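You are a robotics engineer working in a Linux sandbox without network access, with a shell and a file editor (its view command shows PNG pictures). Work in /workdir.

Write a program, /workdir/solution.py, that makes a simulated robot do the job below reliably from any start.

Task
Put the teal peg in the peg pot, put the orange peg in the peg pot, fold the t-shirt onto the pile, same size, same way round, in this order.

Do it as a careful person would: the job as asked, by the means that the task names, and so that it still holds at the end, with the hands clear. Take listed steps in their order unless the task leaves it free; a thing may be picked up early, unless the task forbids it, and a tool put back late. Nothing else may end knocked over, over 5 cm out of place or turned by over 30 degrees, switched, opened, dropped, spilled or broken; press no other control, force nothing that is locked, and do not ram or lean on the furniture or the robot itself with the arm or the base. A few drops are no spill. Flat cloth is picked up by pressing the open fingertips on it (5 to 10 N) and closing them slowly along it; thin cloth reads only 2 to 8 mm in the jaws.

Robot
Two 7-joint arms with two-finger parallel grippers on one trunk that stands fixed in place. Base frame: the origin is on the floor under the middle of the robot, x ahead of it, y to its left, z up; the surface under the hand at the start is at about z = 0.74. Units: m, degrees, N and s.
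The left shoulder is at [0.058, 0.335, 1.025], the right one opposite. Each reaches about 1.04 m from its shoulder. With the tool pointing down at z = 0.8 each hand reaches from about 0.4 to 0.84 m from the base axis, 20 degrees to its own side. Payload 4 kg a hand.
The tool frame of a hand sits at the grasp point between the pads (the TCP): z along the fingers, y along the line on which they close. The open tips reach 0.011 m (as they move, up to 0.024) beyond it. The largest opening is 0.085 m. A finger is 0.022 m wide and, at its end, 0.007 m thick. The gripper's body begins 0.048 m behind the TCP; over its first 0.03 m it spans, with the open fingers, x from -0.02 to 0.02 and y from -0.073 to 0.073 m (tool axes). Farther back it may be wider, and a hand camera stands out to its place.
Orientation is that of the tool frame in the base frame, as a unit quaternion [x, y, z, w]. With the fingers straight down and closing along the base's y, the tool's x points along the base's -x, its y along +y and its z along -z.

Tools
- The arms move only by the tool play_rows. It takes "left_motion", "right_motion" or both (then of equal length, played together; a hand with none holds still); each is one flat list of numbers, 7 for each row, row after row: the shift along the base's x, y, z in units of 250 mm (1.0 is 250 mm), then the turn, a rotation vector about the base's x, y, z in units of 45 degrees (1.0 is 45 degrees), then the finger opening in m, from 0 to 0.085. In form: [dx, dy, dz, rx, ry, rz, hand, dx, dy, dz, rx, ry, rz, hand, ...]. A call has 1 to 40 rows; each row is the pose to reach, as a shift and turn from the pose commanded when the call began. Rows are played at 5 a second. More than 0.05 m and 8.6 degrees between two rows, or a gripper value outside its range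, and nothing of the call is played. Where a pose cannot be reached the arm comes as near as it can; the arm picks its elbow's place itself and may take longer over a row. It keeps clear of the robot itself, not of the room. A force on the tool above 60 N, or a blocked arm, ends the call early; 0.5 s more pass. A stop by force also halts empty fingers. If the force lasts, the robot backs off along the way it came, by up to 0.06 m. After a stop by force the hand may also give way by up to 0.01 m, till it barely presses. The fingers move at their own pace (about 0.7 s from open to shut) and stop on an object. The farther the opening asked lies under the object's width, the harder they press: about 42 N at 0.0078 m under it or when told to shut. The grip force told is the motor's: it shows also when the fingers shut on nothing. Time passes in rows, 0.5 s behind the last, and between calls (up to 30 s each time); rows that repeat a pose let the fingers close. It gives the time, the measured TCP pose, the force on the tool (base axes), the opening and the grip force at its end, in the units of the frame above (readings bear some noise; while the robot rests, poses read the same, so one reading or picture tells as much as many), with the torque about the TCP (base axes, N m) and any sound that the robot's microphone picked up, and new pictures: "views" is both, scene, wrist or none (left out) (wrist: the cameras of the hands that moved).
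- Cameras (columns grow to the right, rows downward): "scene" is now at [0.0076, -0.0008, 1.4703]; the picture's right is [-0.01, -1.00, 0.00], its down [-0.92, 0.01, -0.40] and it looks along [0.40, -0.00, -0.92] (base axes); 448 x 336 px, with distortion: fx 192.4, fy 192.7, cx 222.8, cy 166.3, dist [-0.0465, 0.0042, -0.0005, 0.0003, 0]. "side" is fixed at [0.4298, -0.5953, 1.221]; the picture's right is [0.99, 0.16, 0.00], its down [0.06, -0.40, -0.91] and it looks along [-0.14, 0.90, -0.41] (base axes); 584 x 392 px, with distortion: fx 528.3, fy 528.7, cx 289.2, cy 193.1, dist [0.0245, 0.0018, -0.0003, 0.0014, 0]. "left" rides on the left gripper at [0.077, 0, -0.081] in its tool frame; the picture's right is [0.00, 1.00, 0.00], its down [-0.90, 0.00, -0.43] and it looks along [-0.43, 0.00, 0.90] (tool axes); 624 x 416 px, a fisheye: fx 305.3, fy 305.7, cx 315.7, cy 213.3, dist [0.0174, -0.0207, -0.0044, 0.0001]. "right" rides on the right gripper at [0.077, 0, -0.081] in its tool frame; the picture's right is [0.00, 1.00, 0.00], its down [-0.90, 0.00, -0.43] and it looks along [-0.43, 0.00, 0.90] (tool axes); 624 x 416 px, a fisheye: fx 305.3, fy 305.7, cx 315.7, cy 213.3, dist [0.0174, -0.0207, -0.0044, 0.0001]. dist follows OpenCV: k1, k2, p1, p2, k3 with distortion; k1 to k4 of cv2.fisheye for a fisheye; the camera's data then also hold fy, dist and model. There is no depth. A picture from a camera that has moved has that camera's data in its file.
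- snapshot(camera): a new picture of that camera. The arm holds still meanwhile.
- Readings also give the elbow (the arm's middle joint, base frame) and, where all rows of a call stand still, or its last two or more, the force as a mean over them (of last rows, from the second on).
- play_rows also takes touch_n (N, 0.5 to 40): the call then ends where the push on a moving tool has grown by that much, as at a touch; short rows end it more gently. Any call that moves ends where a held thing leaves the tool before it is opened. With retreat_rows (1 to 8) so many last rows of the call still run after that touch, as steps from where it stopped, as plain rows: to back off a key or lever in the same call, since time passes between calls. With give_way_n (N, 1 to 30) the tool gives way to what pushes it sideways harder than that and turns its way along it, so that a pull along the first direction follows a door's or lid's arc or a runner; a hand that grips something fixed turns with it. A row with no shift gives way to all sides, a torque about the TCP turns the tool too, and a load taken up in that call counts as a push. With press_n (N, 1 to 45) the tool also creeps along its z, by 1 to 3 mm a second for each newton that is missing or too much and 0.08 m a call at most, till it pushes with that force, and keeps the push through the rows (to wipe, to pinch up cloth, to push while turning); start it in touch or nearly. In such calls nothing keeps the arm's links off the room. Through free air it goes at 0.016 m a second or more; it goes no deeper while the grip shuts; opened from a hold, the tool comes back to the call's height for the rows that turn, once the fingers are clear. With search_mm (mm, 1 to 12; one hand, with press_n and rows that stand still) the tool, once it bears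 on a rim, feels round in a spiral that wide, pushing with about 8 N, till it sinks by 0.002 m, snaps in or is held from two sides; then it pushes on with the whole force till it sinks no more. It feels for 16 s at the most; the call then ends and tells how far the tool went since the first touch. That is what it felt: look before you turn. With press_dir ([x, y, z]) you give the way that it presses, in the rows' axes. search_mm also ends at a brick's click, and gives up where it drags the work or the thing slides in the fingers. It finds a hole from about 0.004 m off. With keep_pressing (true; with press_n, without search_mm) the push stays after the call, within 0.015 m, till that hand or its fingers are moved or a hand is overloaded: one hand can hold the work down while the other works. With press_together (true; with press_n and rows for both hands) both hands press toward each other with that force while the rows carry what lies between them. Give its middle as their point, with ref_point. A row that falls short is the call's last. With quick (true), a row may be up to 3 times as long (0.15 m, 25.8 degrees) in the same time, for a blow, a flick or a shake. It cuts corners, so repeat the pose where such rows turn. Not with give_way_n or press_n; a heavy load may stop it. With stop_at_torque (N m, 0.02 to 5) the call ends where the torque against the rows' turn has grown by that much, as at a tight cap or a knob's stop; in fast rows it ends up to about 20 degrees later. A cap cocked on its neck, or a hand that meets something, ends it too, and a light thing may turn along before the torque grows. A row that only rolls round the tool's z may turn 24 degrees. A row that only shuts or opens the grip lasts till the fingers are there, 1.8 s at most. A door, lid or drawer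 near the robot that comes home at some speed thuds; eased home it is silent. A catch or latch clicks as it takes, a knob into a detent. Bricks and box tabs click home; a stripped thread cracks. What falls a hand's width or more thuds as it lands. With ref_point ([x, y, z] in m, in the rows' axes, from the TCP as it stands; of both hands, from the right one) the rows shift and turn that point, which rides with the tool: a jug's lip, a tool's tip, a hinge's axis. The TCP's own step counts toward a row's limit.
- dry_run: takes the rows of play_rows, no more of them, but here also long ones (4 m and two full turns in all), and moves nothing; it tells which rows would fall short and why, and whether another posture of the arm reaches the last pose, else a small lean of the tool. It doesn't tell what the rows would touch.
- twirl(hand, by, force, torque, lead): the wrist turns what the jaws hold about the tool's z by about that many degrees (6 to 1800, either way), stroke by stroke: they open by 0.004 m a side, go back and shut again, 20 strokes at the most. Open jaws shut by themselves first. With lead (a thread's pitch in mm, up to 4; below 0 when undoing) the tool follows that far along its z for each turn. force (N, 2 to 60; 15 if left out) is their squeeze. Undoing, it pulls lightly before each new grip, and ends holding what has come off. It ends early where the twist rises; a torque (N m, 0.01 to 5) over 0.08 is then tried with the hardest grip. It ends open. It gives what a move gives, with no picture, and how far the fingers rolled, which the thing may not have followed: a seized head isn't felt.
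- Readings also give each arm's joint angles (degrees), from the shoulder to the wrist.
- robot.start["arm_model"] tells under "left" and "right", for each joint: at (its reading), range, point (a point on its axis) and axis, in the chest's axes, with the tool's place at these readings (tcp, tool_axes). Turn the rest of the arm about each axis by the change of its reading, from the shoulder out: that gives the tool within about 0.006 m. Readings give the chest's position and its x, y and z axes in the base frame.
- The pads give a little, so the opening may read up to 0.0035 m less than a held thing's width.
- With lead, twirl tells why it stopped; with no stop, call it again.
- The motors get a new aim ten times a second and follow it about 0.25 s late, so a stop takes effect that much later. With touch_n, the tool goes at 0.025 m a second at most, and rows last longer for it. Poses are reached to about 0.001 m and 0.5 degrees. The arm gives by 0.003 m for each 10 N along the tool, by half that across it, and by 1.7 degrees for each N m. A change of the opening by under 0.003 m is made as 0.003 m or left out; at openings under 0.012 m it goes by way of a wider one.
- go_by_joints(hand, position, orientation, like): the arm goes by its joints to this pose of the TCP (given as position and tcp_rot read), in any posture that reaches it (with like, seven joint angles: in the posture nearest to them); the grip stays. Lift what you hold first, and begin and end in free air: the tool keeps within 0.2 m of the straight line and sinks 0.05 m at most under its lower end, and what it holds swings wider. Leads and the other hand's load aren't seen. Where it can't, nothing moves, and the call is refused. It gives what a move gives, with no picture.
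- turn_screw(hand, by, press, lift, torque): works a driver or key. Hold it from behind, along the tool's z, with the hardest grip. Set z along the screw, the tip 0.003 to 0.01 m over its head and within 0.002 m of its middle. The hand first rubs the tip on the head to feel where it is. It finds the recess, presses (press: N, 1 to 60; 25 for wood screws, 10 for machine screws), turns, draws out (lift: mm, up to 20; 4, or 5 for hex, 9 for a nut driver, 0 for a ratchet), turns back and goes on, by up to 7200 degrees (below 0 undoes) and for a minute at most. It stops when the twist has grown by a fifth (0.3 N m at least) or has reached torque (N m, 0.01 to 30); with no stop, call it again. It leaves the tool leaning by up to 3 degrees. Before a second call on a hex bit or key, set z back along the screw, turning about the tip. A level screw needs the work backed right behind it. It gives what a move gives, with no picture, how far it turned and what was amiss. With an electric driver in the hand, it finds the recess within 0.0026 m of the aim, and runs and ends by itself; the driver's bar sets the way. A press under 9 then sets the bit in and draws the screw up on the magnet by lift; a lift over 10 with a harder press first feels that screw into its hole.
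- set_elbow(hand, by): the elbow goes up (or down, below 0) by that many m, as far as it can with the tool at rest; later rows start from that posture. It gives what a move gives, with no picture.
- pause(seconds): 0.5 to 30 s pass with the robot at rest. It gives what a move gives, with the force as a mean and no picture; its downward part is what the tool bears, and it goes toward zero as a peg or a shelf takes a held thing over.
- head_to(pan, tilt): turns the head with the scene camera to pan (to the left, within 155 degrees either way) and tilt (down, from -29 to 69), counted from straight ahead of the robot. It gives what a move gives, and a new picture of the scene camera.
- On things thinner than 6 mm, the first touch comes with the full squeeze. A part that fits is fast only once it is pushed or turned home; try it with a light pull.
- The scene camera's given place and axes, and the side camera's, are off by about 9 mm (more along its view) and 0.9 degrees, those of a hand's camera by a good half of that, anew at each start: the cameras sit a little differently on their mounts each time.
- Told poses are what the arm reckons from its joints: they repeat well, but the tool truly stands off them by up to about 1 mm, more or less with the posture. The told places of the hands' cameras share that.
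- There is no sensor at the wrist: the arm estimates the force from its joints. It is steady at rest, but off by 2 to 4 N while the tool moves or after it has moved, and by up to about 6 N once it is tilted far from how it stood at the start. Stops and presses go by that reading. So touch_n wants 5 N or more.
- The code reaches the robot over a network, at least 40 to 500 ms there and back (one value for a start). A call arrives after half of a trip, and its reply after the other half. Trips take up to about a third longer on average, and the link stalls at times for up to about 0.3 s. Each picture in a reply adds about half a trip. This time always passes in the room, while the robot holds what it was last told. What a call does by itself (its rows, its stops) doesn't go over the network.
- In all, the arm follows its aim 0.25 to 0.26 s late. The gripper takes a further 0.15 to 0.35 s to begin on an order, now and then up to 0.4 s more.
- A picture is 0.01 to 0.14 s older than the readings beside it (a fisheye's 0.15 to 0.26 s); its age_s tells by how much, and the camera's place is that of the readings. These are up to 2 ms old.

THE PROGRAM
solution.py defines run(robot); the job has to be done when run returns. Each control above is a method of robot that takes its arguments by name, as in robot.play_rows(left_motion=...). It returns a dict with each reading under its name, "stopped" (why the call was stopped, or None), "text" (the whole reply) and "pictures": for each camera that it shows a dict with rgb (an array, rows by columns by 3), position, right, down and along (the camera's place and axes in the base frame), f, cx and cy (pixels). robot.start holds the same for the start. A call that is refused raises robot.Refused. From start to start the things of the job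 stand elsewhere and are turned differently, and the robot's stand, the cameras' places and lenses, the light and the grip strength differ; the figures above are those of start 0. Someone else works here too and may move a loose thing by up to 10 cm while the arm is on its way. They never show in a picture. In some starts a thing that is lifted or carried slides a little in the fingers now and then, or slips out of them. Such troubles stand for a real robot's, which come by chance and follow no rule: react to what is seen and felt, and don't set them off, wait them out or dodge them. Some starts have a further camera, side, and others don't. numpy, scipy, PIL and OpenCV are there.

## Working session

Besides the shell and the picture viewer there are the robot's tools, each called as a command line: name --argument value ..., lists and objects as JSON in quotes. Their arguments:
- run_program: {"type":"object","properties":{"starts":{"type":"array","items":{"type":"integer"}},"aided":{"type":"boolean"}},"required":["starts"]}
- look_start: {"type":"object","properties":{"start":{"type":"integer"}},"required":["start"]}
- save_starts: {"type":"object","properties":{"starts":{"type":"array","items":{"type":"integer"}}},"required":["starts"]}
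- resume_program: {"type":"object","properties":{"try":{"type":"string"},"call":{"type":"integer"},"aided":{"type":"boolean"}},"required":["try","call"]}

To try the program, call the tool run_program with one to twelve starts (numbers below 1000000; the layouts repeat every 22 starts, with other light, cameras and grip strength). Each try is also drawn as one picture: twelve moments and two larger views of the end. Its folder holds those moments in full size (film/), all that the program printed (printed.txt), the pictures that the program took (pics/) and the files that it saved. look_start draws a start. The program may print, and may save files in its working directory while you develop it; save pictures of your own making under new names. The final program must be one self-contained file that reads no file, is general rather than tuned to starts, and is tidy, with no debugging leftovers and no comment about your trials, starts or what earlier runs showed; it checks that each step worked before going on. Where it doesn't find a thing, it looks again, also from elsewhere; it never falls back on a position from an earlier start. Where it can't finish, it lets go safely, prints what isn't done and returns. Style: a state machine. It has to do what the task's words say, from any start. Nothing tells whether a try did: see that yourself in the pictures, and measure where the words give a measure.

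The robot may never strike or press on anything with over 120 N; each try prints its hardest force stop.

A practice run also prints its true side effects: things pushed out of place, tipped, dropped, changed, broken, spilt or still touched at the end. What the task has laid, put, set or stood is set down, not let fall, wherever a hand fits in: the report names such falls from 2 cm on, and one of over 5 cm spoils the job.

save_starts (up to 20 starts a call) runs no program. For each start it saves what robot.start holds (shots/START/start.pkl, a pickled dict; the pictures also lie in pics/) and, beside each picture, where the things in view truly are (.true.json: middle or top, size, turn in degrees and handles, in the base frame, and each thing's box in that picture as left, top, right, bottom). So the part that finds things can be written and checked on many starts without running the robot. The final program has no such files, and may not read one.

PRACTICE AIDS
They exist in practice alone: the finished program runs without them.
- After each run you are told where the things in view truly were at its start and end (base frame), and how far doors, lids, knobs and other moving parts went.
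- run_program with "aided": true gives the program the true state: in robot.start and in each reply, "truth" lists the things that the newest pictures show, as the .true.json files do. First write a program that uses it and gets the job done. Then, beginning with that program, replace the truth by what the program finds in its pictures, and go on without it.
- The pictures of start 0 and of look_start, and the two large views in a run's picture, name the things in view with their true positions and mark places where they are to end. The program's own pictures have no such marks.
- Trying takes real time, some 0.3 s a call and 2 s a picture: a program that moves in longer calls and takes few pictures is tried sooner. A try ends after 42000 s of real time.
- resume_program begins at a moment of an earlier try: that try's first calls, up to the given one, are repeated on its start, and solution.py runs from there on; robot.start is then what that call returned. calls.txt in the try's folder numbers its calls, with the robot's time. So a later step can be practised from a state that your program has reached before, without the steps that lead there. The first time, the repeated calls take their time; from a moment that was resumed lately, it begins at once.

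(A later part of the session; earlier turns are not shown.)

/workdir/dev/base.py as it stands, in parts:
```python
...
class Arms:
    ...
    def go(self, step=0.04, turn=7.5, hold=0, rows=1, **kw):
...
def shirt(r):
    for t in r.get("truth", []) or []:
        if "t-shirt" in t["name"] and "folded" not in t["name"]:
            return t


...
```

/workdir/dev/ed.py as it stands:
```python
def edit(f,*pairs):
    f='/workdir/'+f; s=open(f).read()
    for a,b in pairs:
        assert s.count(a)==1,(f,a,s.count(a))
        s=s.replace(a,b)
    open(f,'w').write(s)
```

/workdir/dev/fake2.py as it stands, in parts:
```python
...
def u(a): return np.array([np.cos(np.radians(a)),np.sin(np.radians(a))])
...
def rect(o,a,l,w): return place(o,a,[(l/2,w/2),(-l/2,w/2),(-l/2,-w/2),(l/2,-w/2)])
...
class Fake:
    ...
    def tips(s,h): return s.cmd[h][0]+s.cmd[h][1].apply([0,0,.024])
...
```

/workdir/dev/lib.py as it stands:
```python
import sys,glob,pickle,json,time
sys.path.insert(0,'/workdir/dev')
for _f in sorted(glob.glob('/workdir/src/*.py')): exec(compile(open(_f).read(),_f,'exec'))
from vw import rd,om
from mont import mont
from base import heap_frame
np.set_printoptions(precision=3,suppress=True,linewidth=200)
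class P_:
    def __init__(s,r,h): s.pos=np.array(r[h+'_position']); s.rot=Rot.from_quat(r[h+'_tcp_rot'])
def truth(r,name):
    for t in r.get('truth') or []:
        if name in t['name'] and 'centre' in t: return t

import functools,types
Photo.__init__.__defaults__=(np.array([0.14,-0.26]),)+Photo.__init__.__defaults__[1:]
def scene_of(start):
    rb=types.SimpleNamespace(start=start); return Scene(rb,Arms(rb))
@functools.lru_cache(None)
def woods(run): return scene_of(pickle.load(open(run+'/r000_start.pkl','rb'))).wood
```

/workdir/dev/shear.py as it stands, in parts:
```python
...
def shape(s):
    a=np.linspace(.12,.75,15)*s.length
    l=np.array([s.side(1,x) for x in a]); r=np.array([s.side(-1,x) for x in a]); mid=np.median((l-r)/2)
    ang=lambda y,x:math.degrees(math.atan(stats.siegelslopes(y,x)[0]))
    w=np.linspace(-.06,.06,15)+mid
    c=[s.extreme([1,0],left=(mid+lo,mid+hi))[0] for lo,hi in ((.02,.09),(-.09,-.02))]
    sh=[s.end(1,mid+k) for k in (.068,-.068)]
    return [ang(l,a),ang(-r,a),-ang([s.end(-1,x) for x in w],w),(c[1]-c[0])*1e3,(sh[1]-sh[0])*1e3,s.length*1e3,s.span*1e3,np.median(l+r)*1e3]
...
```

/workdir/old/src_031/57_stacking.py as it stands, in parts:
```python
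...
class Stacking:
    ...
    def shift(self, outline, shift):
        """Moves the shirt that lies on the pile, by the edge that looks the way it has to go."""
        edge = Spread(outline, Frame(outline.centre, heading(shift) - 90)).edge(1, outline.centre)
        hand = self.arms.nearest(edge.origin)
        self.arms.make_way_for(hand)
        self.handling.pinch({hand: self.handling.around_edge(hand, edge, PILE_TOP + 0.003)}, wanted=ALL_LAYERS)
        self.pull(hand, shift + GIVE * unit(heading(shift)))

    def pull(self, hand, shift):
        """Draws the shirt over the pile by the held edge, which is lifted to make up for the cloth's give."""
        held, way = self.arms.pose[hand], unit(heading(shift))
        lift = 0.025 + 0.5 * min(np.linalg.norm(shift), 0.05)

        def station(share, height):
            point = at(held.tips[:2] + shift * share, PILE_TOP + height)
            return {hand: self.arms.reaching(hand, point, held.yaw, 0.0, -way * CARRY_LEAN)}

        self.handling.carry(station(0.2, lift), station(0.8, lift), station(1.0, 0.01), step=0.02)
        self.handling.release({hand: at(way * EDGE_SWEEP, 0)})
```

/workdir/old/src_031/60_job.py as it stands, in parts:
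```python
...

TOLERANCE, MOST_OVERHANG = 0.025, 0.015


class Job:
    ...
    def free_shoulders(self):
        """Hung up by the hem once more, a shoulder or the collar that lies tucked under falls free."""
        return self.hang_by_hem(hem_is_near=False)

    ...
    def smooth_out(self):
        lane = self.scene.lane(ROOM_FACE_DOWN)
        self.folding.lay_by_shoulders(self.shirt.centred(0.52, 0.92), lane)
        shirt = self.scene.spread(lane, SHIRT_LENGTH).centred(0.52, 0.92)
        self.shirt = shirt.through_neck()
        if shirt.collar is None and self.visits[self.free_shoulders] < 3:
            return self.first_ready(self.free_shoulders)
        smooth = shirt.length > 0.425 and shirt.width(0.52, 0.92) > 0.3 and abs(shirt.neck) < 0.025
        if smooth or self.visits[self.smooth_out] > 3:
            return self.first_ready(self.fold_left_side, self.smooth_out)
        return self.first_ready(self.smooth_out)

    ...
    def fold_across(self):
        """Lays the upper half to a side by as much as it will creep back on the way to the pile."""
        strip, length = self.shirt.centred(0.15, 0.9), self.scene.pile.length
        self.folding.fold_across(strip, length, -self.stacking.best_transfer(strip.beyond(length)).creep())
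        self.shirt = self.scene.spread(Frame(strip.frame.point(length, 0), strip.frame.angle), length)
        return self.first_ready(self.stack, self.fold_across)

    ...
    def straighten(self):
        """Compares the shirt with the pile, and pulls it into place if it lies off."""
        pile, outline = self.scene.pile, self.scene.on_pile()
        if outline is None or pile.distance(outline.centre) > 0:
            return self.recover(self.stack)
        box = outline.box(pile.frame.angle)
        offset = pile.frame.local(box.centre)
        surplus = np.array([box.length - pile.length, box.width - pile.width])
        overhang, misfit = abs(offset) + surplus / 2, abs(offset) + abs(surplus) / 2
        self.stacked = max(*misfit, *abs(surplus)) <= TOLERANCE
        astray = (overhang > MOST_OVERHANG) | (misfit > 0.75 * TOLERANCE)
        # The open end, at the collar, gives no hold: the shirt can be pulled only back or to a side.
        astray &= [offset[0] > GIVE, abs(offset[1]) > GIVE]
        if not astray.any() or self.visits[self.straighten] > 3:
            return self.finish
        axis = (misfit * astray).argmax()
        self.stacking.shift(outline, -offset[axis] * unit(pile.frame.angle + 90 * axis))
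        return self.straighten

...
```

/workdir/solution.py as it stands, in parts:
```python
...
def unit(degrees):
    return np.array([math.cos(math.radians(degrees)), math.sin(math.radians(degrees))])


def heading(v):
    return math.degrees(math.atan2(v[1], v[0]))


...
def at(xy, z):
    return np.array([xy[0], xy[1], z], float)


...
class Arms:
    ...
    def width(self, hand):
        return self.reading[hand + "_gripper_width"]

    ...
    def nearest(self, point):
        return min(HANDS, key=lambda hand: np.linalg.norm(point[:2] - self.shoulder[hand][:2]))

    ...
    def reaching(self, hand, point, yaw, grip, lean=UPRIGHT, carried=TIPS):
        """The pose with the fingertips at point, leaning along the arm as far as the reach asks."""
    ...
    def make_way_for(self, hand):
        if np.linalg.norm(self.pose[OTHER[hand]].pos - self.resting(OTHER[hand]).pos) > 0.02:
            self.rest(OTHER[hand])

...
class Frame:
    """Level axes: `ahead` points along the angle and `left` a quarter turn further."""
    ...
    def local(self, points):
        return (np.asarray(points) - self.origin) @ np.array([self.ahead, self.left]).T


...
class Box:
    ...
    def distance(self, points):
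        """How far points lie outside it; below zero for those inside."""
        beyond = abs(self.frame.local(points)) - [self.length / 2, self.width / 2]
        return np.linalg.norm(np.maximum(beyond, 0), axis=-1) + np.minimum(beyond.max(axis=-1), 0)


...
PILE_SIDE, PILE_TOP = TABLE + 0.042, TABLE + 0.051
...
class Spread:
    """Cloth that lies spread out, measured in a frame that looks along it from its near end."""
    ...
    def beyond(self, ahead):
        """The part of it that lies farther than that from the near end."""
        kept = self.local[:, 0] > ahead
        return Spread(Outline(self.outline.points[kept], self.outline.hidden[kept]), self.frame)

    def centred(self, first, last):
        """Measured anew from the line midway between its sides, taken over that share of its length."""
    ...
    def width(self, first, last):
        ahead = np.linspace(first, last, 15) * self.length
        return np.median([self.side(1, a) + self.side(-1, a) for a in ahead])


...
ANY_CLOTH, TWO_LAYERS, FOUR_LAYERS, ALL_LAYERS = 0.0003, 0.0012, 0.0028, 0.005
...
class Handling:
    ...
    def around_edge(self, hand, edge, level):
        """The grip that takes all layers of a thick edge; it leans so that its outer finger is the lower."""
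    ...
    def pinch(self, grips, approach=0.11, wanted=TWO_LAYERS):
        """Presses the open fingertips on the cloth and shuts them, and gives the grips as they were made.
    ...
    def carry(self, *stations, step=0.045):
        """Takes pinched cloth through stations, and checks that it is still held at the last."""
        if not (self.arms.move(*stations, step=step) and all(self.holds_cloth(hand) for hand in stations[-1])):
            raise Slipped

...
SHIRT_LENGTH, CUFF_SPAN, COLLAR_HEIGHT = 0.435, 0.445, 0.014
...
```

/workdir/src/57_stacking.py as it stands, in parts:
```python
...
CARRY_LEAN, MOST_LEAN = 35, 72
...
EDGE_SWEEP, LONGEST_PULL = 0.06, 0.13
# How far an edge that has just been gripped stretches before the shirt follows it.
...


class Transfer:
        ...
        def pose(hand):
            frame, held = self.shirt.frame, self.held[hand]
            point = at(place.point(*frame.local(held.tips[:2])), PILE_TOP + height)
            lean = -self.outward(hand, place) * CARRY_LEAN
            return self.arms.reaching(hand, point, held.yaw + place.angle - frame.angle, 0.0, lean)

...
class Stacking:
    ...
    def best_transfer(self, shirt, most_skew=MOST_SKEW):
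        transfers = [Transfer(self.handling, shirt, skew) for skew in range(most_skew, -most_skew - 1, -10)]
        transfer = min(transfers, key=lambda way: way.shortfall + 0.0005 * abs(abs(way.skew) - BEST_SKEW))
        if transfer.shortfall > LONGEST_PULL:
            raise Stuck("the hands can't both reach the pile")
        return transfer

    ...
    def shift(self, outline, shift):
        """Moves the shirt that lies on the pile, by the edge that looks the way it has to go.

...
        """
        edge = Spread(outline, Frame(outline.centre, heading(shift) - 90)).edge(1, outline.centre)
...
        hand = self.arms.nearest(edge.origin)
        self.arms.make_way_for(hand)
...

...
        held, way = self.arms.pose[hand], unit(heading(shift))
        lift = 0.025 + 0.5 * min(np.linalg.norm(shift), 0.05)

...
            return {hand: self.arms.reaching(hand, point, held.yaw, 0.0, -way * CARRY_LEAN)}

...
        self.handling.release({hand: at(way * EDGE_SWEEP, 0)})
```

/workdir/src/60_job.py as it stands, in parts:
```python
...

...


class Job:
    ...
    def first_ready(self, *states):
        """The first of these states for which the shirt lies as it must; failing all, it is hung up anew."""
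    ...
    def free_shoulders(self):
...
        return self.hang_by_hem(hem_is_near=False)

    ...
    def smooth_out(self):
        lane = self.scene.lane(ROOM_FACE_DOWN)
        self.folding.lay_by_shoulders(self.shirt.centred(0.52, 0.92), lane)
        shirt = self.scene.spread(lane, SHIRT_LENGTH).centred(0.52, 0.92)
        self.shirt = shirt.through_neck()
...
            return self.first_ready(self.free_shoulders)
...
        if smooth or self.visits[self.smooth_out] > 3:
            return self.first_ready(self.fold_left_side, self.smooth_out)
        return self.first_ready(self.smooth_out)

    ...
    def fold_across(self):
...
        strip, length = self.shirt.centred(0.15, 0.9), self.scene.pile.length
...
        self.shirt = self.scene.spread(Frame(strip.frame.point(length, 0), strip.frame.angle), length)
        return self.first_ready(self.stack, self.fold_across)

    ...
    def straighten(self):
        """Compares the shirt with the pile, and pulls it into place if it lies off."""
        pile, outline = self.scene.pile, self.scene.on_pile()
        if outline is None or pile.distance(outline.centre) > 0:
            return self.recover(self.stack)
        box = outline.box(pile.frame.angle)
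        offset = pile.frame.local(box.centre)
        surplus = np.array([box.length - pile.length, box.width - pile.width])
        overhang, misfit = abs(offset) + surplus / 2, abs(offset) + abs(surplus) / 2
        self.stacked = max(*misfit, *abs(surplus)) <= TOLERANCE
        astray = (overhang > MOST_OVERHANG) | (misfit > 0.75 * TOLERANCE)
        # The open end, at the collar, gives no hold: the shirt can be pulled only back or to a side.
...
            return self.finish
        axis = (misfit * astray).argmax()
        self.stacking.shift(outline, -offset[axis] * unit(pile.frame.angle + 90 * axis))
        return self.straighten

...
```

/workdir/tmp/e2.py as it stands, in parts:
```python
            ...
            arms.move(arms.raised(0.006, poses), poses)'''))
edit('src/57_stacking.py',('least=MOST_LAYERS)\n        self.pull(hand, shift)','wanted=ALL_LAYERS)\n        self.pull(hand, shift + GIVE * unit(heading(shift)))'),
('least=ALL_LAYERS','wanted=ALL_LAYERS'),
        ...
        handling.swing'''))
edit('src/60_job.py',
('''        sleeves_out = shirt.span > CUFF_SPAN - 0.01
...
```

```bash
cd /workdir && diff -r src old/src_031 && python - <<'E'
import sys; sys.path.insert(0,'dev')
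from ed import edit
edit('src/57_stacking.py',
("""# How far an edge that has just been gripped stretches before the shirt follows it.
GIVE = 0.008
""","""# How far an edge that has just been gripped stretches before the shirt follows it.
GIVE = 0.021
"""),
('''        """Moves the shirt that lies on the pile, by the edge that looks the way it has to go."""
        edge = Spread(outline, Frame(outline.centre, heading(shift) - 90)).edge(1, outline.centre)
        hand = self.arms.nearest(edge.origin)
        self.arms.make_way_for(hand)
        self.handling.pinch({hand: self.handling.around_edge(hand, edge, PILE_TOP + 0.003)}, wanted=ALL_LAYERS)
        self.pull(hand, shift + GIVE * unit(heading(shift)))

    def pull(self, hand, shift):
        """Draws the shirt over the pile by the held edge, which is lifted to make up for the cloth's give."""
        held, way = self.arms.pose[hand], unit(heading(shift))
        lift = 0.025 + 0.5 * min(np.linalg.norm(shift), 0.05)

        def station(share, height):
            point = at(held.tips[:2] + shift * share, PILE_TOP + height)
            return {hand: self.arms.reaching(hand, point, held.yaw, 0.0, -way * CARRY_LEAN)}

        self.handling.carry(station(0.2, lift), station(0.8, lift), station(1.0, 0.01), step=0.02)
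''','''        """Moves the shirt that lies on the pile, by the edge that looks the way it has to go.

        A finger that comes down beside the pile stays a little higher, so as not to push it.
        """
        edge = Spread(outline, Frame(outline.centre, heading(shift) - 90)).edge(1, outline.centre)
        level = PILE_TOP + 0.003 * (self.handling.scene.pile.distance(edge.point(-0.012, 0)) > 0)
        hand = self.arms.nearest(edge.origin)
        self.arms.make_way_for(hand)
        self.handling.pinch({hand: self.handling.around_edge(hand, edge, level)}, wanted=ALL_LAYERS)
        self.pull(hand, shift, GIVE)

    def pull(self, hand, shift, give=0.0):
        """Draws the shirt over the pile by the lifted edge, which goes farther by `give` and comes back."""
        held, way = self.arms.pose[hand], unit(heading(shift))
        lift = 0.025 + 0.5 * min(np.linalg.norm(shift), 0.05)

        def station(by, height):
            point = at(held.tips[:2] + by, PILE_TOP + height)
            return {hand: self.arms.reaching(hand, point, held.yaw, 0.0, -way * CARRY_LEAN)}

        farthest = station(0.8 * shift + give * way, lift)
        settling = [farthest] if give else []
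        self.handling.carry(station(0.2 * shift, lift), farthest, *settling, station(shift, 0.01), step=0.02)
'''))
edit('src/60_job.py',
("""TOLERANCE, MOST_OVERHANG = 0.025, 0.015
""","""TOLERANCE, MOST_OVERHANG, LEAST_SHIFT = 0.025, 0.015, 0.008
"""),
("""        if shirt.collar is None and self.visits[self.free_shoulders] < 3:
            return self.first_ready(self.free_shoulders)
        smooth = shirt.length > 0.425 and shirt.width(0.52, 0.92) > 0.3 and abs(shirt.neck) < 0.025
""","""        tucked = shirt.collar is None or shirt.length < SHIRT_LENGTH - 0.01
        if tucked and self.visits[self.free_shoulders] < 3:
            return self.first_ready(self.free_shoulders)
        smooth = shirt.width(0.52, 0.92) > 0.3 and abs(shirt.neck) < 0.025
"""),
('''        """Hung up by the hem once more, a shoulder or the collar that lies tucked under falls free."""''',
 '''        """Hung up by the hem once more, a shoulder or the collar that lies tucked in falls free."""'''),
('''        """Lays the upper half to a side by as much as it will creep back on the way to the pile."""
        strip, length = self.shirt.centred(0.15, 0.9), self.scene.pile.length
        self.folding.fold_across(strip, length, -self.stacking.best_transfer(strip.beyond(length)).creep())
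''','''        """Lays the upper half to a side, against its creep on the way to the pile and a collar that lies off."""
        strip, length = self.shirt.centred(0.15, 0.9), self.scene.pile.length
        neck = strip.frame.local(self.shirt.frame.origin)[1]
        lopsided = np.sign(neck) * np.clip(abs(neck) - 0.008, 0, 0.012)
        creep = self.stacking.best_transfer(strip.beyond(length)).creep()
        self.folding.fold_across(strip, length, -creep - lopsided)
'''),
("""        astray &= [offset[0] > GIVE, abs(offset[1]) > GIVE]
        if not astray.any() or self.visits[self.straighten] > 3:
""","""        astray &= [offset[0] > LEAST_SHIFT, abs(offset[1]) > LEAST_SHIFT]
        if not astray.any() or self.visits[self.straighten] > 2:
"""))
E
cat src/*.py > solution.py; cat src/*.py | awk 'length>120'; diff -r src old/src_031 | grep -c '^[<>]'; sed -n 1,200p dev/fake2.py | grep -n "released\|argv\|NUDGE\|off" | head -20
```

```text
44
1:# offline stand-in: kinematics + flat rendering + scripted cloth
80:    def released(s,T):
114:            if rel: s.released(rel); s.awake+=1.5
130:    G['mount_offset']=lambda *a:(np.zeros(3),0.5)
152:    patch=eval(sys.argv[2]) if len(sys.argv)>2 else {}
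154:        for l in p.starmap(one,[(n,patch) for n in eval(sys.argv[1])]): print(l)
```

```bash
cd /workdir && sed -n 78,100p dev/fake2.py; sed -n 122,156p dev/fake2.py
```

```text
            if not any(v and v[0]==k for v in s.held.values()): paint(rect(*W[k],.076,.02),.753,col)
        paint(s.cloth,s.cz,(215,190,55)); p['rgb']=im; return p
    def released(s,T):
        s.stage+=1
        if len(T)==2: m=(T['left']+T['right'])[:2]/2; d=T['left']-T['right']; a=np.degrees(np.arctan2(d[1],d[0]))-90
        t=s.tag
        if t=='spread_by_cuffs': s.cloth=place(m,a,LAY1); return
        if t in('turn_over','smooth_out','free_shoulders'): s.o=m-u(a)*(0.41 if t!='smooth_out' else 0.065); s.a=a; s.loc=np.array(FLAT)
        if t=='fold_left_side': s.loc[:,1]=np.minimum(s.loc[:,1],.095)
        if t=='fold_right_side': s.loc[:,1]=np.maximum(s.loc[:,1],-.095)
        if t.startswith('fold_across'):
            if (m-s.o)@u(s.a)>.229: s.loc[:,0]=np.where(s.loc[:,0]>.229,.229,.458-s.loc[:,0])
            else: s.loc[:,0]=np.minimum(s.loc[:,0],.229)
        if t.startswith('st'): s.cloth=rect(*s.W['pile'],.222,.185); s.cz=.797
        else: s.cloth=place(s.o,s.a,s.loc)
    def play_rows(s,views=None,**k):
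        M={h:np.array(k[h+'_motion']).reshape(-1,7) for h in H if h+'_motion' in k}; n=len(list(M.values())[0]); assert 1<=n<=40 and all(len(m)==n for m in M.values())
        O=dict(s.cmd); text=''; stop=None
        for i in range(n):
            rel={}
            for h,m in M.items():
                p=O[h][0]+m[i,:3]*.25; R=Rot.from_rotvec(m[i,3:6]*45,degrees=True)*O[h][1]
                d=np.linalg.norm(p-s.cmd[h][0]);a=np.degrees((R*s.cmd[h][1].inv()).magnitude()); assert d<=.05 and a<=8.6,(d,a)
        return s.reply([])
    def head_to(s,pan,tilt): s.head=(pan,tilt); s.t+=1.5; return s.reply(['scene'])
    def pause(s,seconds): s.t+=seconds; return s.reply([])
def one(n,patch):
    G={'__name__':'sol'}; import glob,types
    m=types.ModuleType('sol'); sys.modules['sol']=m; G=m.__dict__
    for f in sorted(glob.glob('/workdir/src/*.py')): exec(compile(open(f).read(),f,'exec'),G)
    G['Photo'].wood_tint=lambda *a:np.array([.137,-.256])
    G['mount_offset']=lambda *a:(np.zeros(3),0.5)
    G['log']=lambda *a:print(*a[:4]) if 'SHORT' in a[0] else None; G['TAG']=['']
    if patch: G.update(patch)
    if G.get('FORCE'):
        so=G['Job'].smooth_out; G['Job'].smooth_out=lambda j:(lambda r:j.free_shoulders if not j.visits[j.free_shoulders] else r)(so(j))
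    R=Fake(n); J=G['Job']; fl=G['Transfer'].flight
    cr=G['Transfer'].creep; G['Transfer'].creep=lambda t:(print('creep',round(cr(t)*1e3,1),end=' '),cr(t))[1]
    G['Transfer'].flight=lambda t:(print('short',round(t.shortfall,3),'skew',t.skew),fl(t))[1]
    for name in [k for k,v in vars(J).items() if callable(v) and v.__code__.co_argcount==1 and k not in('run','__init__','not_done','first_ready')]:
        def w(f,name=name):
            def g(self): R.tag=name; return f(self)
            g.__name__=name; return g
        setattr(J,name,w(getattr(J,name)))
    o=io.StringIO()
    with contextlib.redirect_stdout(o):
        try: G['run'](R)
        except Exception: print(' '.join(traceback.format_exc().split()[-30:]))
    LIM={'arms':.02,'lim':6,'-j3':-110,'table':.004,'pot':.006,'pile':.006,'-err':-.003,'unwind':2}
    bad=[f"{t}:{k}={v:.3g}{R.info[t,k] if k!='unwind' else ''}" for t,d in R.stat.items() for k,v in d.items() if v<LIM[k] and k!='unwind' and not(t=='survey' and k in('unwind','-j3'))]
    return f"{n} stage {R.stage} t {R.t:.0f} awake {R.awake:.0f} calls {R.calls} pics {R.npics} {' '.join(bad)} | {o.getvalue().strip()[-600:]}"
if __name__=='__main__':
    from multiprocessing import Pool
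    patch=eval(sys.argv[2]) if len(sys.argv)>2 else {}
    with Pool(2) as p:
        for l in p.starmap(one,[(n,patch) for n in eval(sys.argv[1])]): print(l)
```

```bash
cd /workdir && python - <<'E'
import sys; sys.path.insert(0,'dev')
from ed import edit
edit('dev/fake2.py',("""        if t.startswith('st'): s.cloth=rect(*s.W['pile'],.222,.185); s.cz=.797
""","""        if t.startswith('st'):
            c,a=s.W['pile']; off=eval(__import__('os').environ.get('OFF','(0,0)')) if t=='stack' else (0,0)
            s.cloth=rect(c+u(a)*off[0]+u(a+90)*off[1],a,.222,.185); s.cz=.797
"""))
E
(OFF="(0,-.028)" python dev/fake2.py "range(22)" 2>&1 | cut -c1-200); echo; (OFF="(0,.028)" python dev/fake2.py "[0,3,9,10,11,12,15,17,20,21]" 2>&1 | cut -c1-200)
```

```text
0 stage 8 t 290 awake 92 calls 105 pics 27  | creep 0.0 short 0.0 skew 20
1 stage 8 t 285 awake 92 calls 104 pics 27  | creep 0.0 short 0.0 skew 20
2 stage 8 t 289 awake 92 calls 105 pics 27  | creep -1.7 short 0.0 skew 20
3 stage 8 t 301 awake 92 calls 107 pics 27  | creep -2.0 short 0.0 skew 20
4 stage 8 t 291 awake 93 calls 104 pics 27  | creep -3.1 short 0.0 skew 20
5 stage 8 t 285 awake 92 calls 103 pics 27 put_teal_peg:pot=0.00461(c16 [0.55 0.27 0.77] [ 0.35 -0.52  1.06]) | creep 0.0 short 0.0 skew 20
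6 stage 8 t 291 awake 92 calls 106 pics 27 put_orange_peg:lim=3.56(c22 [  38   33  -13  138   47   26 -171] [-38   6  -5  98   1  76   0]) | creep 0.0 short 0.0 skew 20
7 stage 8 t 289 awake 92 calls 105 pics 27  | creep -2.3 short 0.0 skew 20
8 stage 8 t 291 awake 93 calls 105 pics 27  | creep -1.2 short 0.0 skew 20
9 stage 8 t 295 awake 92 calls 105 pics 27  | creep -7.8 short 0.0 skew 20
10 stage 8 t 293 awake 93 calls 104 pics 27  | creep -5.1 short 0.0 skew 20
11 stage 9 t 306 awake 99 calls 109 pics 27  | creep 4.7 short 0.044 skew 30
12 stage 9 t 303 awake 100 calls 106 pics 27  | creep 4.9 short 0.072 skew 30
13 stage 8 t 288 awake 92 calls 103 pics 27  | creep -0.4 short 0.0 skew 20
14 stage 0 t 75 awake 0 calls 32 pics 11  | Giving up: the right hand can't reach [0.82 0.35 0.74]
Not done: the t-shirt isn't folded neatly on the pile
15 stage 9 t 304 awake 99 calls 108 pics 27  | creep -8.0 short 0.02 skew 20
16 stage 8 t 287 awake 91 calls 103 pics 27  | creep -3.3 short 0.0 skew 20
17 stage 8 t 299 awake 92 calls 105 pics 27  | creep -9.0 short 0.0 skew 20
18 stage 8 t 295 awake 93 calls 105 pics 27  | creep -0.4 short 0.0 skew 20
19 stage 8 t 290 awake 93 calls 105 pics 27  | creep -1.3 short 0.0 skew 20
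20 stage 8 t 291 awake 93 calls 104 pics 27  | creep -1.6 short 0.0 skew 30
21 stage 8 t 298 awake 93 calls 104 pics 27  | creep -0.1 short 0.0 skew 20

0 stage 8 t 290 awake 92 calls 105 pics 27  | creep 0.0 short 0.0 skew 20
3 stage 8 t 298 awake 92 calls 106 pics 27  | creep -2.0 short 0.0 skew 20
9 stage 8 t 295 awake 92 calls 105 pics 27  | creep -7.8 short 0.0 skew 20
10 stage 8 t 292 awake 93 calls 104 pics 27  | creep -5.1 short 0.0 skew 20
11 stage 9 t 306 awake 99 calls 109 pics 27  | creep 4.7 short 0.044 skew 30
12 stage 9 t 304 awake 100 calls 106 pics 27  | creep 4.9 short 0.072 skew 30
15 stage 9 t 303 awake 99 calls 108 pics 27  | creep -8.0 short 0.02 skew 20
17 stage 8 t 299 awake 92 calls 105 pics 27  | creep -9.0 short 0.0 skew 20
20 stage 8 t 291 awake 93 calls 104 pics 27  | creep -1.6 short 0.0 skew 30
21 stage 8 t 298 awake 93 calls 104 pics 27  | creep -0.1 short 0.0 skew 20
```

```bash
cd /workdir && cat src/*.py > solution.py && cp solution.py old/solution_033.py && cp -r src old/src_033 && grep -c "log(\|pickle\|open(" solution.py; tail -12 solution.py
```

```text
3

def run(robot):
    job = Job(robot)
    try:
        job.run()
    except (Stuck, robot.Refused) as reason:
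        print("Giving up:", reason)
        with suppress(Stuck, robot.Refused):
            job.handling.put_down()
            job.arms.rest(*HANDS)
    for missing in job.not_done():
        print("Not done:", missing)
```

run_program --starts '[246,247,248,249,250,251,252,253,254,255]'

```text
start 246: the program ran to its end; ended at 348 s after 106 calls; force stops 0; side effects: none; picture: runs/033_start246/film.png
truly, at the start (base frame, m): teal peg middle [0.415, 0.17, 0.753], turned 37.0 degrees; peg pot top [0.614, 0.183, 0.75], turned -89.0 degrees; orange peg middle [0.512, 0.181, 0.754], turned -95.0 degrees; yellow t-shirt middle [0.531, -0.216, 0.775], its own corners (two of the hem, then the upper outer ends) [[0.485, -0.207, 0.743], [0.522, -0.226, 0.741], [0.552, -0.299, 0.741], [0.543, -0.112, 0.741]], the middle of its top edge [0.586, -0.219, 0.746], 20% lying open; peg mat middle [0.549, 0.182, 0.743], turned -89.0 degrees; peg pot middle [0.614, 0.183, 0.766], turned -89.0 degrees
truly, at the end (base frame, m): teal peg middle [0.618, 0.202, 0.758], turned -1.0 degrees; peg pot top [0.614, 0.183, 0.75], turned -89.0 degrees; orange peg middle [0.616, 0.161, 0.758], turned 178.0 degrees; yellow t-shirt middle [0.492, -0.551, 0.807], its own corners (two of the hem, then the upper outer ends) [[0.562, -0.49, 0.792], [0.601, -0.557, 0.797], [0.462, -0.571, 0.795], [0.524, -0.578, 0.808]], the middle of its top edge [0.593, -0.518, 0.799], 24% lying open; folded blue t-shirt middle [0.5, -0.55, 0.78], turned -72.0 degrees; folded green t-shirt middle [0.508, -0.54, 0.759], turned -74.0 degrees; clothes board middle [0.503, -0.544, 0.744], turned -73.0 degrees

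start 247: the program ran to its end; ended at 297 s after 104 calls; force stops 0; side effects: none; picture: runs/033_start247/film.png
truly, at the start (base frame, m): teal peg middle [0.309, 0.285, 0.748], turned -93.0 degrees; peg pot top [0.547, 0.261, 0.75], turned -101.0 degrees; orange peg middle [0.424, 0.214, 0.754], turned -83.0 degrees; yellow t-shirt middle [0.495, 0.035, 0.775], its own corners (two of the hem, then the upper outer ends) [[0.451, 0.047, 0.743], [0.486, 0.026, 0.741], [0.511, -0.049, 0.741], [0.515, 0.138, 0.741]], the middle of its top edge [0.55, 0.029, 0.746], 20% lying open; peg mat middle [0.483, 0.273, 0.743], turned -101.0 degrees; peg pot middle [0.547, 0.261, 0.766], turned -101.0 degrees
truly, at the end (base frame, m): teal peg middle [0.561, 0.285, 0.758], turned 169.0 degrees; peg pot top [0.56, 0.254, 0.75], turned -98.0 degrees; orange peg middle [0.559, 0.235, 0.758], turned -8.0 degrees; yellow t-shirt middle [0.5, -0.379, 0.806], its own corners (two of the hem, then the upper outer ends) [[0.584, -0.32, 0.797], [0.588, -0.367, 0.798], [0.486, -0.358, 0.8], [0.504, -0.406, 0.814]], the middle of its top edge [0.607, -0.355, 0.792], 25% lying open; folded blue t-shirt middle [0.512, -0.376, 0.78], turned -75.0 degrees; folded green t-shirt middle [0.522, -0.363, 0.759], turned -78.0 degrees; clothes board middle [0.516, -0.37, 0.744], turned -77.0 degrees; peg mat middle [0.495, 0.263, 0.743], turned -98.0 degrees

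start 248: the program ran to its end; ended at 296 s after 101 calls; force stops 0; side effects: none; picture: runs/033_start248/film.png
truly, at the start (base frame, m): teal peg middle [0.403, 0.175, 0.754], turned 16.0 degrees; peg pot top [0.51, 0.222, 0.75], turned -96.0 degrees; orange peg middle [0.261, 0.206, 0.748], turned 77.0 degrees; yellow t-shirt middle [0.442, -0.054, 0.775], its own corners (two of the hem, then the upper outer ends) [[0.398, -0.04, 0.743], [0.433, -0.063, 0.741], [0.454, -0.138, 0.741], [0.466, 0.048, 0.741]], the middle of its top edge [0.497, -0.062, 0.746], 21% lying open; peg pot middle [0.51, 0.222, 0.766], turned -96.0 degrees; peg mat middle [0.445, 0.228, 0.743], turned -96.0 degrees
truly, at the end (base frame, m): teal peg middle [0.515, 0.242, 0.758], turned -4.0 degrees; peg pot top [0.51, 0.222, 0.75], turned -96.0 degrees; orange peg middle [0.512, 0.205, 0.758], turned -6.0 degrees; yellow t-shirt middle [0.507, -0.491, 0.806], its own corners (two of the hem, then the upper outer ends) [[0.609, -0.499, 0.796], [0.586, -0.551, 0.796], [0.526, -0.456, 0.812], [0.509, -0.536, 0.811]], the middle of its top edge [0.605, -0.518, 0.797], 24% lying open; folded blue t-shirt middle [0.507, -0.496, 0.78], turned -111.0 degrees; folded green t-shirt middle [0.517, -0.493, 0.759], turned -114.0 degrees; clothes board middle [0.514, -0.494, 0.744], turned -112.0 degrees; peg mat middle [0.446, 0.228, 0.743], turned -96.0 degrees

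start 249: the program ran to its end; ended at 384 s after 121 calls; force stops 0; side effects: none; picture: runs/033_start249/film.png
truly, at the start (base frame, m): teal peg middle [0.393, 0.145, 0.752], turned 154.0 degrees; peg pot top [0.599, 0.167, 0.75], turned -86.0 degrees; orange peg middle [0.467, 0.083, 0.754], turned -76.0 degrees; yellow t-shirt middle [0.451, -0.126, 0.775], its own corners (two of the hem, then the upper outer ends) [[0.405, -0.124, 0.743], [0.445, -0.137, 0.741], [0.485, -0.205, 0.741], [0.449, -0.022, 0.741]], the middle of its top edge [0.506, -0.121, 0.746], 20% lying open; peg pot middle [0.599, 0.167, 0.766], turned -86.0 degrees; peg mat middle [0.534, 0.163, 0.743], turned -86.0 degrees
truly, at the end (base frame, m): teal peg middle [0.606, 0.185, 0.758], turned -172.0 degrees; peg pot top [0.608, 0.164, 0.75], turned -82.0 degrees; orange peg middle [0.613, 0.147, 0.758], turned 8.0 degrees; yellow t-shirt middle [0.543, -0.561, 0.806], its own corners (two of the hem, then the upper outer ends) [[0.64, -0.574, 0.799], [0.609, -0.629, 0.796], [0.563, -0.54, 0.8], [0.529, -0.586, 0.807]], the middle of its top edge [0.649, -0.589, 0.793], 25% lying open; folded blue t-shirt middle [0.544, -0.567, 0.78], turned -116.0 degrees; folded green t-shirt middle [0.553, -0.563, 0.759], turned -118.0 degrees; clothes board middle [0.551, -0.566, 0.744], turned -117.0 degrees

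start 250: the program ran to its end; ended at 339 s after 106 calls; force stops 0; side effects: none; picture: runs/033_start250/film.png
truly, at the start (base frame, m): teal peg middle [0.381, 0.177, 0.754], turned -6.0 degrees; peg pot top [0.544, 0.236, 0.75], turned -80.0 degrees; orange peg middle [0.443, 0.219, 0.754], turned -86.0 degrees; yellow t-shirt middle [0.416, -0.095, 0.775], its own corners (two of the hem, then the upper outer ends) [[0.372, -0.106, 0.743], [0.413, -0.108, 0.741], [0.471, -0.161, 0.741], [0.383, 0.004, 0.741]], the middle of its top edge [0.467, -0.074, 0.746], 21% lying open; peg pot middle [0.544, 0.236, 0.766], turned -80.0 degrees; peg mat middle [0.48, 0.225, 0.743], turned -80.0 degrees
truly, at the end (base frame, m): teal peg middle [0.541, 0.257, 0.758], turned 11.0 degrees; peg pot top [0.544, 0.236, 0.75], turned -80.0 degrees; orange peg middle [0.547, 0.218, 0.758], turned -169.0 degrees; yellow t-shirt middle [0.548, -0.517, 0.808], its own corners (two of the hem, then the upper outer ends) [[0.634, -0.516, 0.797], [0.626, -0.574, 0.799], [0.522, -0.527, 0.802], [0.548, -0.531, 0.806]], the middle of its top edge [0.65, -0.546, 0.798], 24% lying open; folded blue t-shirt middle [0.552, -0.519, 0.78], turned -104.0 degrees; folded green t-shirt middle [0.561, -0.519, 0.759], turned -107.0 degrees; clothes board middle [0.558, -0.516, 0.744], turned -106.0 degrees

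start 251: the program ran to its end; ended at 347 s after 105 calls; force stops 0; side effects: none; picture: runs/033_start251/film.png
truly, at the start (base frame, m): teal peg middle [0.589, 0.119, 0.754], turned -25.0 degrees; peg pot top [0.718, 0.106, 0.75], turned -87.0 degrees; orange peg middle [0.456, 0.129, 0.748], turned -166.0 degrees; yellow t-shirt middle [0.685, -0.176, 0.775], its own corners (two of the hem, then the upper outer ends) [[0.64, -0.189, 0.743], [0.682, -0.189, 0.741], [0.742, -0.239, 0.741], [0.648, -0.078, 0.741]], the middle of its top edge [0.735, -0.153, 0.746], 21% lying open; peg mat middle [0.653, 0.102, 0.743], turned -87.0 degrees; peg pot middle [0.718, 0.106, 0.766], turned -87.0 degrees
truly, at the end (base frame, m): teal peg middle [0.719, 0.126, 0.758], turned 4.0 degrees; peg pot top [0.718, 0.106, 0.75], turned -87.0 degrees; orange peg middle [0.722, 0.086, 0.758], turned -177.0 degrees; yellow t-shirt middle [0.638, -0.551, 0.806], its own corners (two of the hem, then the upper outer ends) [[0.72, -0.503, 0.8], [0.735, -0.553, 0.8], [0.645, -0.626, 0.8], [0.643, -0.587, 0.814]], the middle of its top edge [0.743, -0.519, 0.792], 24% lying open; folded blue t-shirt middle [0.651, -0.544, 0.78], turned -82.0 degrees; folded green t-shirt middle [0.663, -0.533, 0.759], turned -84.0 degrees; clothes board middle [0.656, -0.539, 0.744], turned -83.0 degrees

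start 252: the program ran to its end; ended at 360 s after 113 calls; force stops 0; side effects: none; picture: runs/033_start252/film.png
truly, at the start (base frame, m): teal peg middle [0.47, 0.166, 0.748], turned -97.0 degrees; peg pot top [0.722, 0.18, 0.75], turned -93.0 degrees; orange peg middle [0.6, 0.158, 0.754], turned -3.0 degrees; yellow t-shirt middle [0.631, -0.176, 0.775], its own corners (two of the hem, then the upper outer ends) [[0.589, -0.194, 0.743], [0.63, -0.189, 0.741], [0.695, -0.233, 0.741], [0.584, -0.083, 0.741]], the middle of its top edge [0.679, -0.148, 0.746], 21% lying open; peg mat middle [0.657, 0.184, 0.743], turned -93.0 degrees; peg pot middle [0.722, 0.18, 0.766], turned -93.0 degrees; folded blue t-shirt middle [0.592, -0.532, 0.78], turned -63.0 degrees; folded green t-shirt middle [0.599, -0.527, 0.759], turned -66.0 degrees
truly, at the end (base frame, m): teal peg middle [0.726, 0.198, 0.758], turned 176.0 degrees; peg pot top [0.722, 0.18, 0.75], turned -93.0 degrees; orange peg middle [0.724, 0.16, 0.758], turned -5.0 degrees; yellow t-shirt middle [0.581, -0.539, 0.806], its own corners (two of the hem, then the upper outer ends) [[0.651, -0.477, 0.801], [0.652, -0.509, 0.802], [0.598, -0.548, 0.795], [0.587, -0.551, 0.821]], the middle of its top edge [0.671, -0.476, 0.796], 25% lying open; folded blue t-shirt middle [0.592, -0.532, 0.78], turned -63.0 degrees; folded green t-shirt middle [0.599, -0.527, 0.759], turned -66.0 degrees; clothes board middle [0.595, -0.526, 0.744], turned -64.0 degrees

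start 253: the program ran to its end; ended at 346 s after 114 calls; force stops 0; side effects: none; picture: runs/033_start253/film.png
truly, at the start (base frame, m): teal peg middle [0.318, -0.009, 0.748], turned 2.0 degrees; peg pot top [0.572, 0.084, 0.75], turned -110.0 degrees; orange peg middle [0.447, 0.032, 0.752], turned -118.0 degrees; yellow t-shirt middle [0.503, -0.225, 0.775], its own corners (two of the hem, then the upper outer ends) [[0.458, -0.238, 0.743], [0.5, -0.238, 0.741], [0.559, -0.289, 0.741], [0.467, -0.127, 0.741]], the middle of its top edge [0.553, -0.202, 0.746], 21% lying open; peg mat middle [0.511, 0.106, 0.743], turned -110.0 degrees; peg pot middle [0.572, 0.084, 0.766], turned -110.0 degrees; folded blue t-shirt middle [0.517, -0.669, 0.78], turned -114.0 degrees; folded green t-shirt middle [0.526, -0.664, 0.759], turned -117.0 degrees
truly, at the end (base frame, m): teal peg middle [0.58, 0.103, 0.758], turned -21.0 degrees; peg pot top [0.572, 0.084, 0.75], turned -110.0 degrees; orange peg middle [0.57, 0.064, 0.758], turned 160.0 degrees; yellow t-shirt middle [0.509, -0.656, 0.805], its own corners (two of the hem, then the upper outer ends) [[0.608, -0.655, 0.796], [0.584, -0.712, 0.805], [0.516, -0.629, 0.795], [0.5, -0.684, 0.814]], the middle of its top edge [0.606, -0.718, 0.795], 26% lying open; folded blue t-shirt middle [0.517, -0.668, 0.78], turned -114.0 degrees; folded green t-shirt middle [0.526, -0.664, 0.759], turned -117.0 degrees; clothes board middle [0.523, -0.667, 0.744], turned -116.0 degrees

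start 254: the program ran to its end; ended at 350 s after 105 calls; force stops 0; side effects: none; picture: runs/033_start254/film.png
truly, at the start (base frame, m): teal peg middle [0.521, 0.165, 0.751], turned 37.0 degrees; peg pot top [0.741, 0.161, 0.75], turned -107.0 degrees; orange peg middle [0.608, 0.12, 0.753], turned 81.0 degrees; yellow t-shirt middle [0.653, -0.033, 0.775], its own corners (two of the hem, then the upper outer ends) [[0.607, -0.036, 0.743], [0.648, -0.045, 0.741], [0.695, -0.108, 0.741], [0.639, 0.07, 0.741]], the middle of its top edge [0.707, -0.022, 0.746], 21% lying open; peg mat middle [0.679, 0.18, 0.743], turned -107.0 degrees
truly, at the end (base frame, m): teal peg middle [0.748, 0.184, 0.758], turned -16.0 degrees; peg pot top [0.741, 0.161, 0.75], turned -107.0 degrees; orange peg middle [0.734, 0.144, 0.758], turned -15.0 degrees; yellow t-shirt middle [0.772, -0.523, 0.805], its own corners (two of the hem, then the upper outer ends) [[0.848, -0.498, 0.8], [0.856, -0.526, 0.802], [0.768, -0.522, 0.801], [0.788, -0.569, 0.812]], the middle of its top edge [0.884, -0.518, 0.792], 25% lying open

start 255: the program ran to its end; ended at 332 s after 105 calls; force stops 0; side effects: none; picture: runs/033_start255/film.png
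truly, at the start (base frame, m): teal peg middle [0.409, 0.132, 0.748], turned -31.0 degrees; peg pot top [0.687, 0.137, 0.75], turned -113.0 degrees; orange peg middle [0.56, 0.107, 0.754], turned 95.0 degrees; yellow t-shirt middle [0.539, -0.116, 0.775], its own corners (two of the hem, then the upper outer ends) [[0.496, -0.132, 0.743], [0.537, -0.129, 0.741], [0.6, -0.176, 0.741], [0.496, -0.021, 0.741]], the middle of its top edge [0.588, -0.09, 0.746], 21% lying open; peg mat middle [0.627, 0.162, 0.743], turned -113.0 degrees; peg pot middle [0.687, 0.137, 0.766], turned -113.0 degrees; folded blue t-shirt middle [0.558, -0.483, 0.78], turned -80.0 degrees; folded green t-shirt middle [0.569, -0.471, 0.759], turned -83.0 degrees; clothes board middle [0.562, -0.478, 0.744], turned -82.0 degrees
truly, at the end (base frame, m): teal peg middle [0.695, 0.155, 0.758], turned -24.0 degrees; peg pot top [0.687, 0.137, 0.75], turned -113.0 degrees; orange peg middle [0.678, 0.118, 0.758], turned 158.0 degrees; yellow t-shirt middle [0.548, -0.479, 0.805], its own corners (two of the hem, then the upper outer ends) [[0.624, -0.447, 0.805], [0.646, -0.487, 0.799], [0.544, -0.497, 0.795], [0.566, -0.503, 0.814]], the middle of its top edge [0.657, -0.456, 0.795], 25% lying open; folded blue t-shirt middle [0.558, -0.483, 0.78], turned -80.0 degrees; folded green t-shirt middle [0.569, -0.471, 0.759], turned -83.0 degrees; clothes board middle [0.562, -0.478, 0.744], turned -82.0 degrees
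```

```bash
cd /workdir && cmp solution.py old/solution_033.py && grep -n "log(\|pickle\|open(" solution.py; python dev/ev.py 033 "range(246,256)" 4
```

```text
291:# A tint is log(red / green) and log(blue / green). Wood has about this one, give or take a camera's cast.
391:        logs = np.log(self.rgb + 4)
496:    light = np.log(photo.rgb[..., 0] + 30)
246 looks 6 pile [217, 180] size [214, 196] overhang back/collar [-7, 4] right/left [1, 14] fill 0.77
247 looks 6 pile [217, 178] size [217, 198] overhang back/collar [-1, 0] right/left [8, 12] fill 0.85
248 looks 6 pile [218, 179] size [210, 188] overhang back/collar [-8, 0] right/left [-5, 13] fill 0.77
249 looks 7 pile [218, 179] size [207, 193] overhang back/collar [-12, 1] right/left [-2, 16] fill 0.83
249 looks 7 pile [218, 179] size [215, 189] overhang back/collar [-7, 5] right/left [17, -8] fill 0.86
249 looks 7 pile [218, 179] size [217, 196] overhang back/collar [-7, 6] right/left [1, 16] fill 0.86
250 looks 6 pile [218, 180] size [212, 188] overhang back/collar [-8, 2] right/left [-2, 11] fill 0.77
251 looks 6 pile [217, 180] size [217, 188] overhang back/collar [1, -1] right/left [9, -1] fill 0.85
252 looks 8 pile [218, 181] size [227, 189] overhang back/collar [3, 6] right/left [3, 6] fill 0.85
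253 looks 6 pile [217, 179] size [221, 196] overhang back/collar [5, -1] right/left [-8, 26] fill 0.83
253 looks 6 pile [217, 179] size [217, 200] overhang back/collar [2, -2] right/left [21, 0] fill 0.87
253 looks 6 pile [217, 179] size [218, 192] overhang back/collar [3, -1] right/left [-4, 17] fill 0.88
254 looks 6 pile [219, 179] size [224, 195] overhang back/collar [8, -3] right/left [10, 6] fill 0.83
255 looks 6 pile [218, 179] size [221, 194] overhang back/collar [0, 3] right/left [0, 15] fill 0.87
```

View /workdir/tmp/a.png

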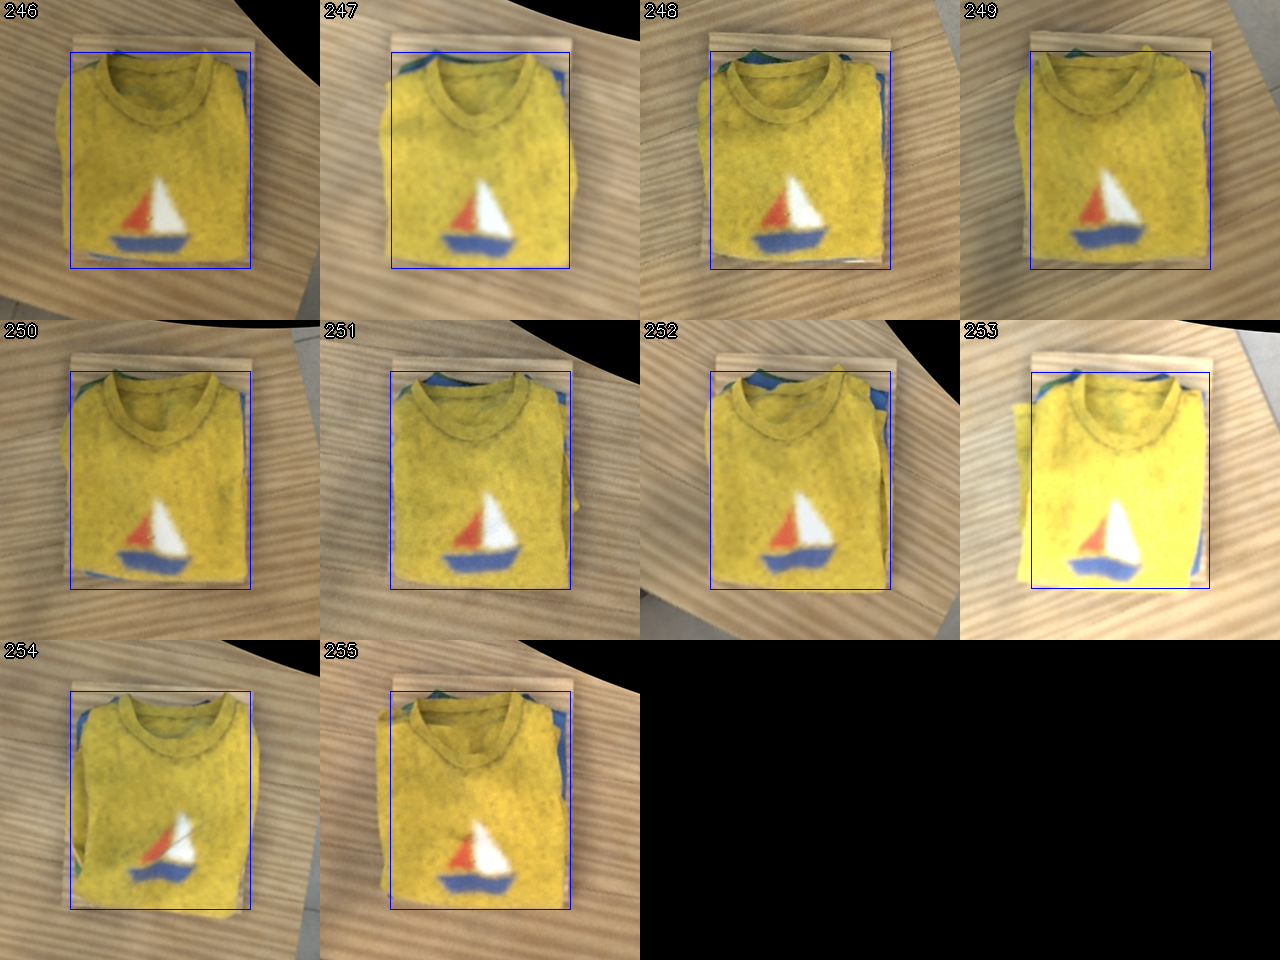

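```bash
cd /workdir && python dev/seq.py "[('033',253),('033',254),('033',249),('031',235),('025',231),('025',232)]" 2 && python - <<'E'
import cv2,numpy as np
im=cv2.imread('/workdir/tmp/a.png'); h=im.shape[0]//2; cv2.imwrite('/workdir/tmp/a.png',cv2.resize(np.hstack([im[:h],im[h:]]),None,fx=.85,fy=.85,interpolation=cv2.INTER_AREA))
E
for b in 019 022 023; do grep -l "SHORT 0.0[3-9]" runs/${b}_start*/log.txt; done; python dev/xf3.py 023 2>&1 | grep "L1[12]" | cut -c1-200;  python dev/xf3.py 022 2>&1 | grep "L1[12]" | cut -c1-200
```

```text
runs/019_start210/log.txt
runs/019_start320/log.txt
runs/022_start342/log.txt
runs/023_start364/log.txt
363 L11 hem -11 moved [-5,0] | neck -14 aside 0 | pile neck [96,10] hem [67,15] creep -4 0.028 30 [3.5, 2.9] [4.0, 4.4] [6.8, 5.9]
364 L12 hem 2 moved [-9,-1] | neck -5 aside 0 | pile neck [112,0] hem [60,14] creep -7 0.052 30 [2.2, 2.5] [2.5, 4.0] [4.0, 4.0]
342 L12 hem 5 moved [-6,-4] | neck 9 aside 0 | pile neck [108,0] hem [57,-5] creep -2 0.044 30 [2.5, 3.7] [2.5, 2.5] [1.5, 3.7]
```

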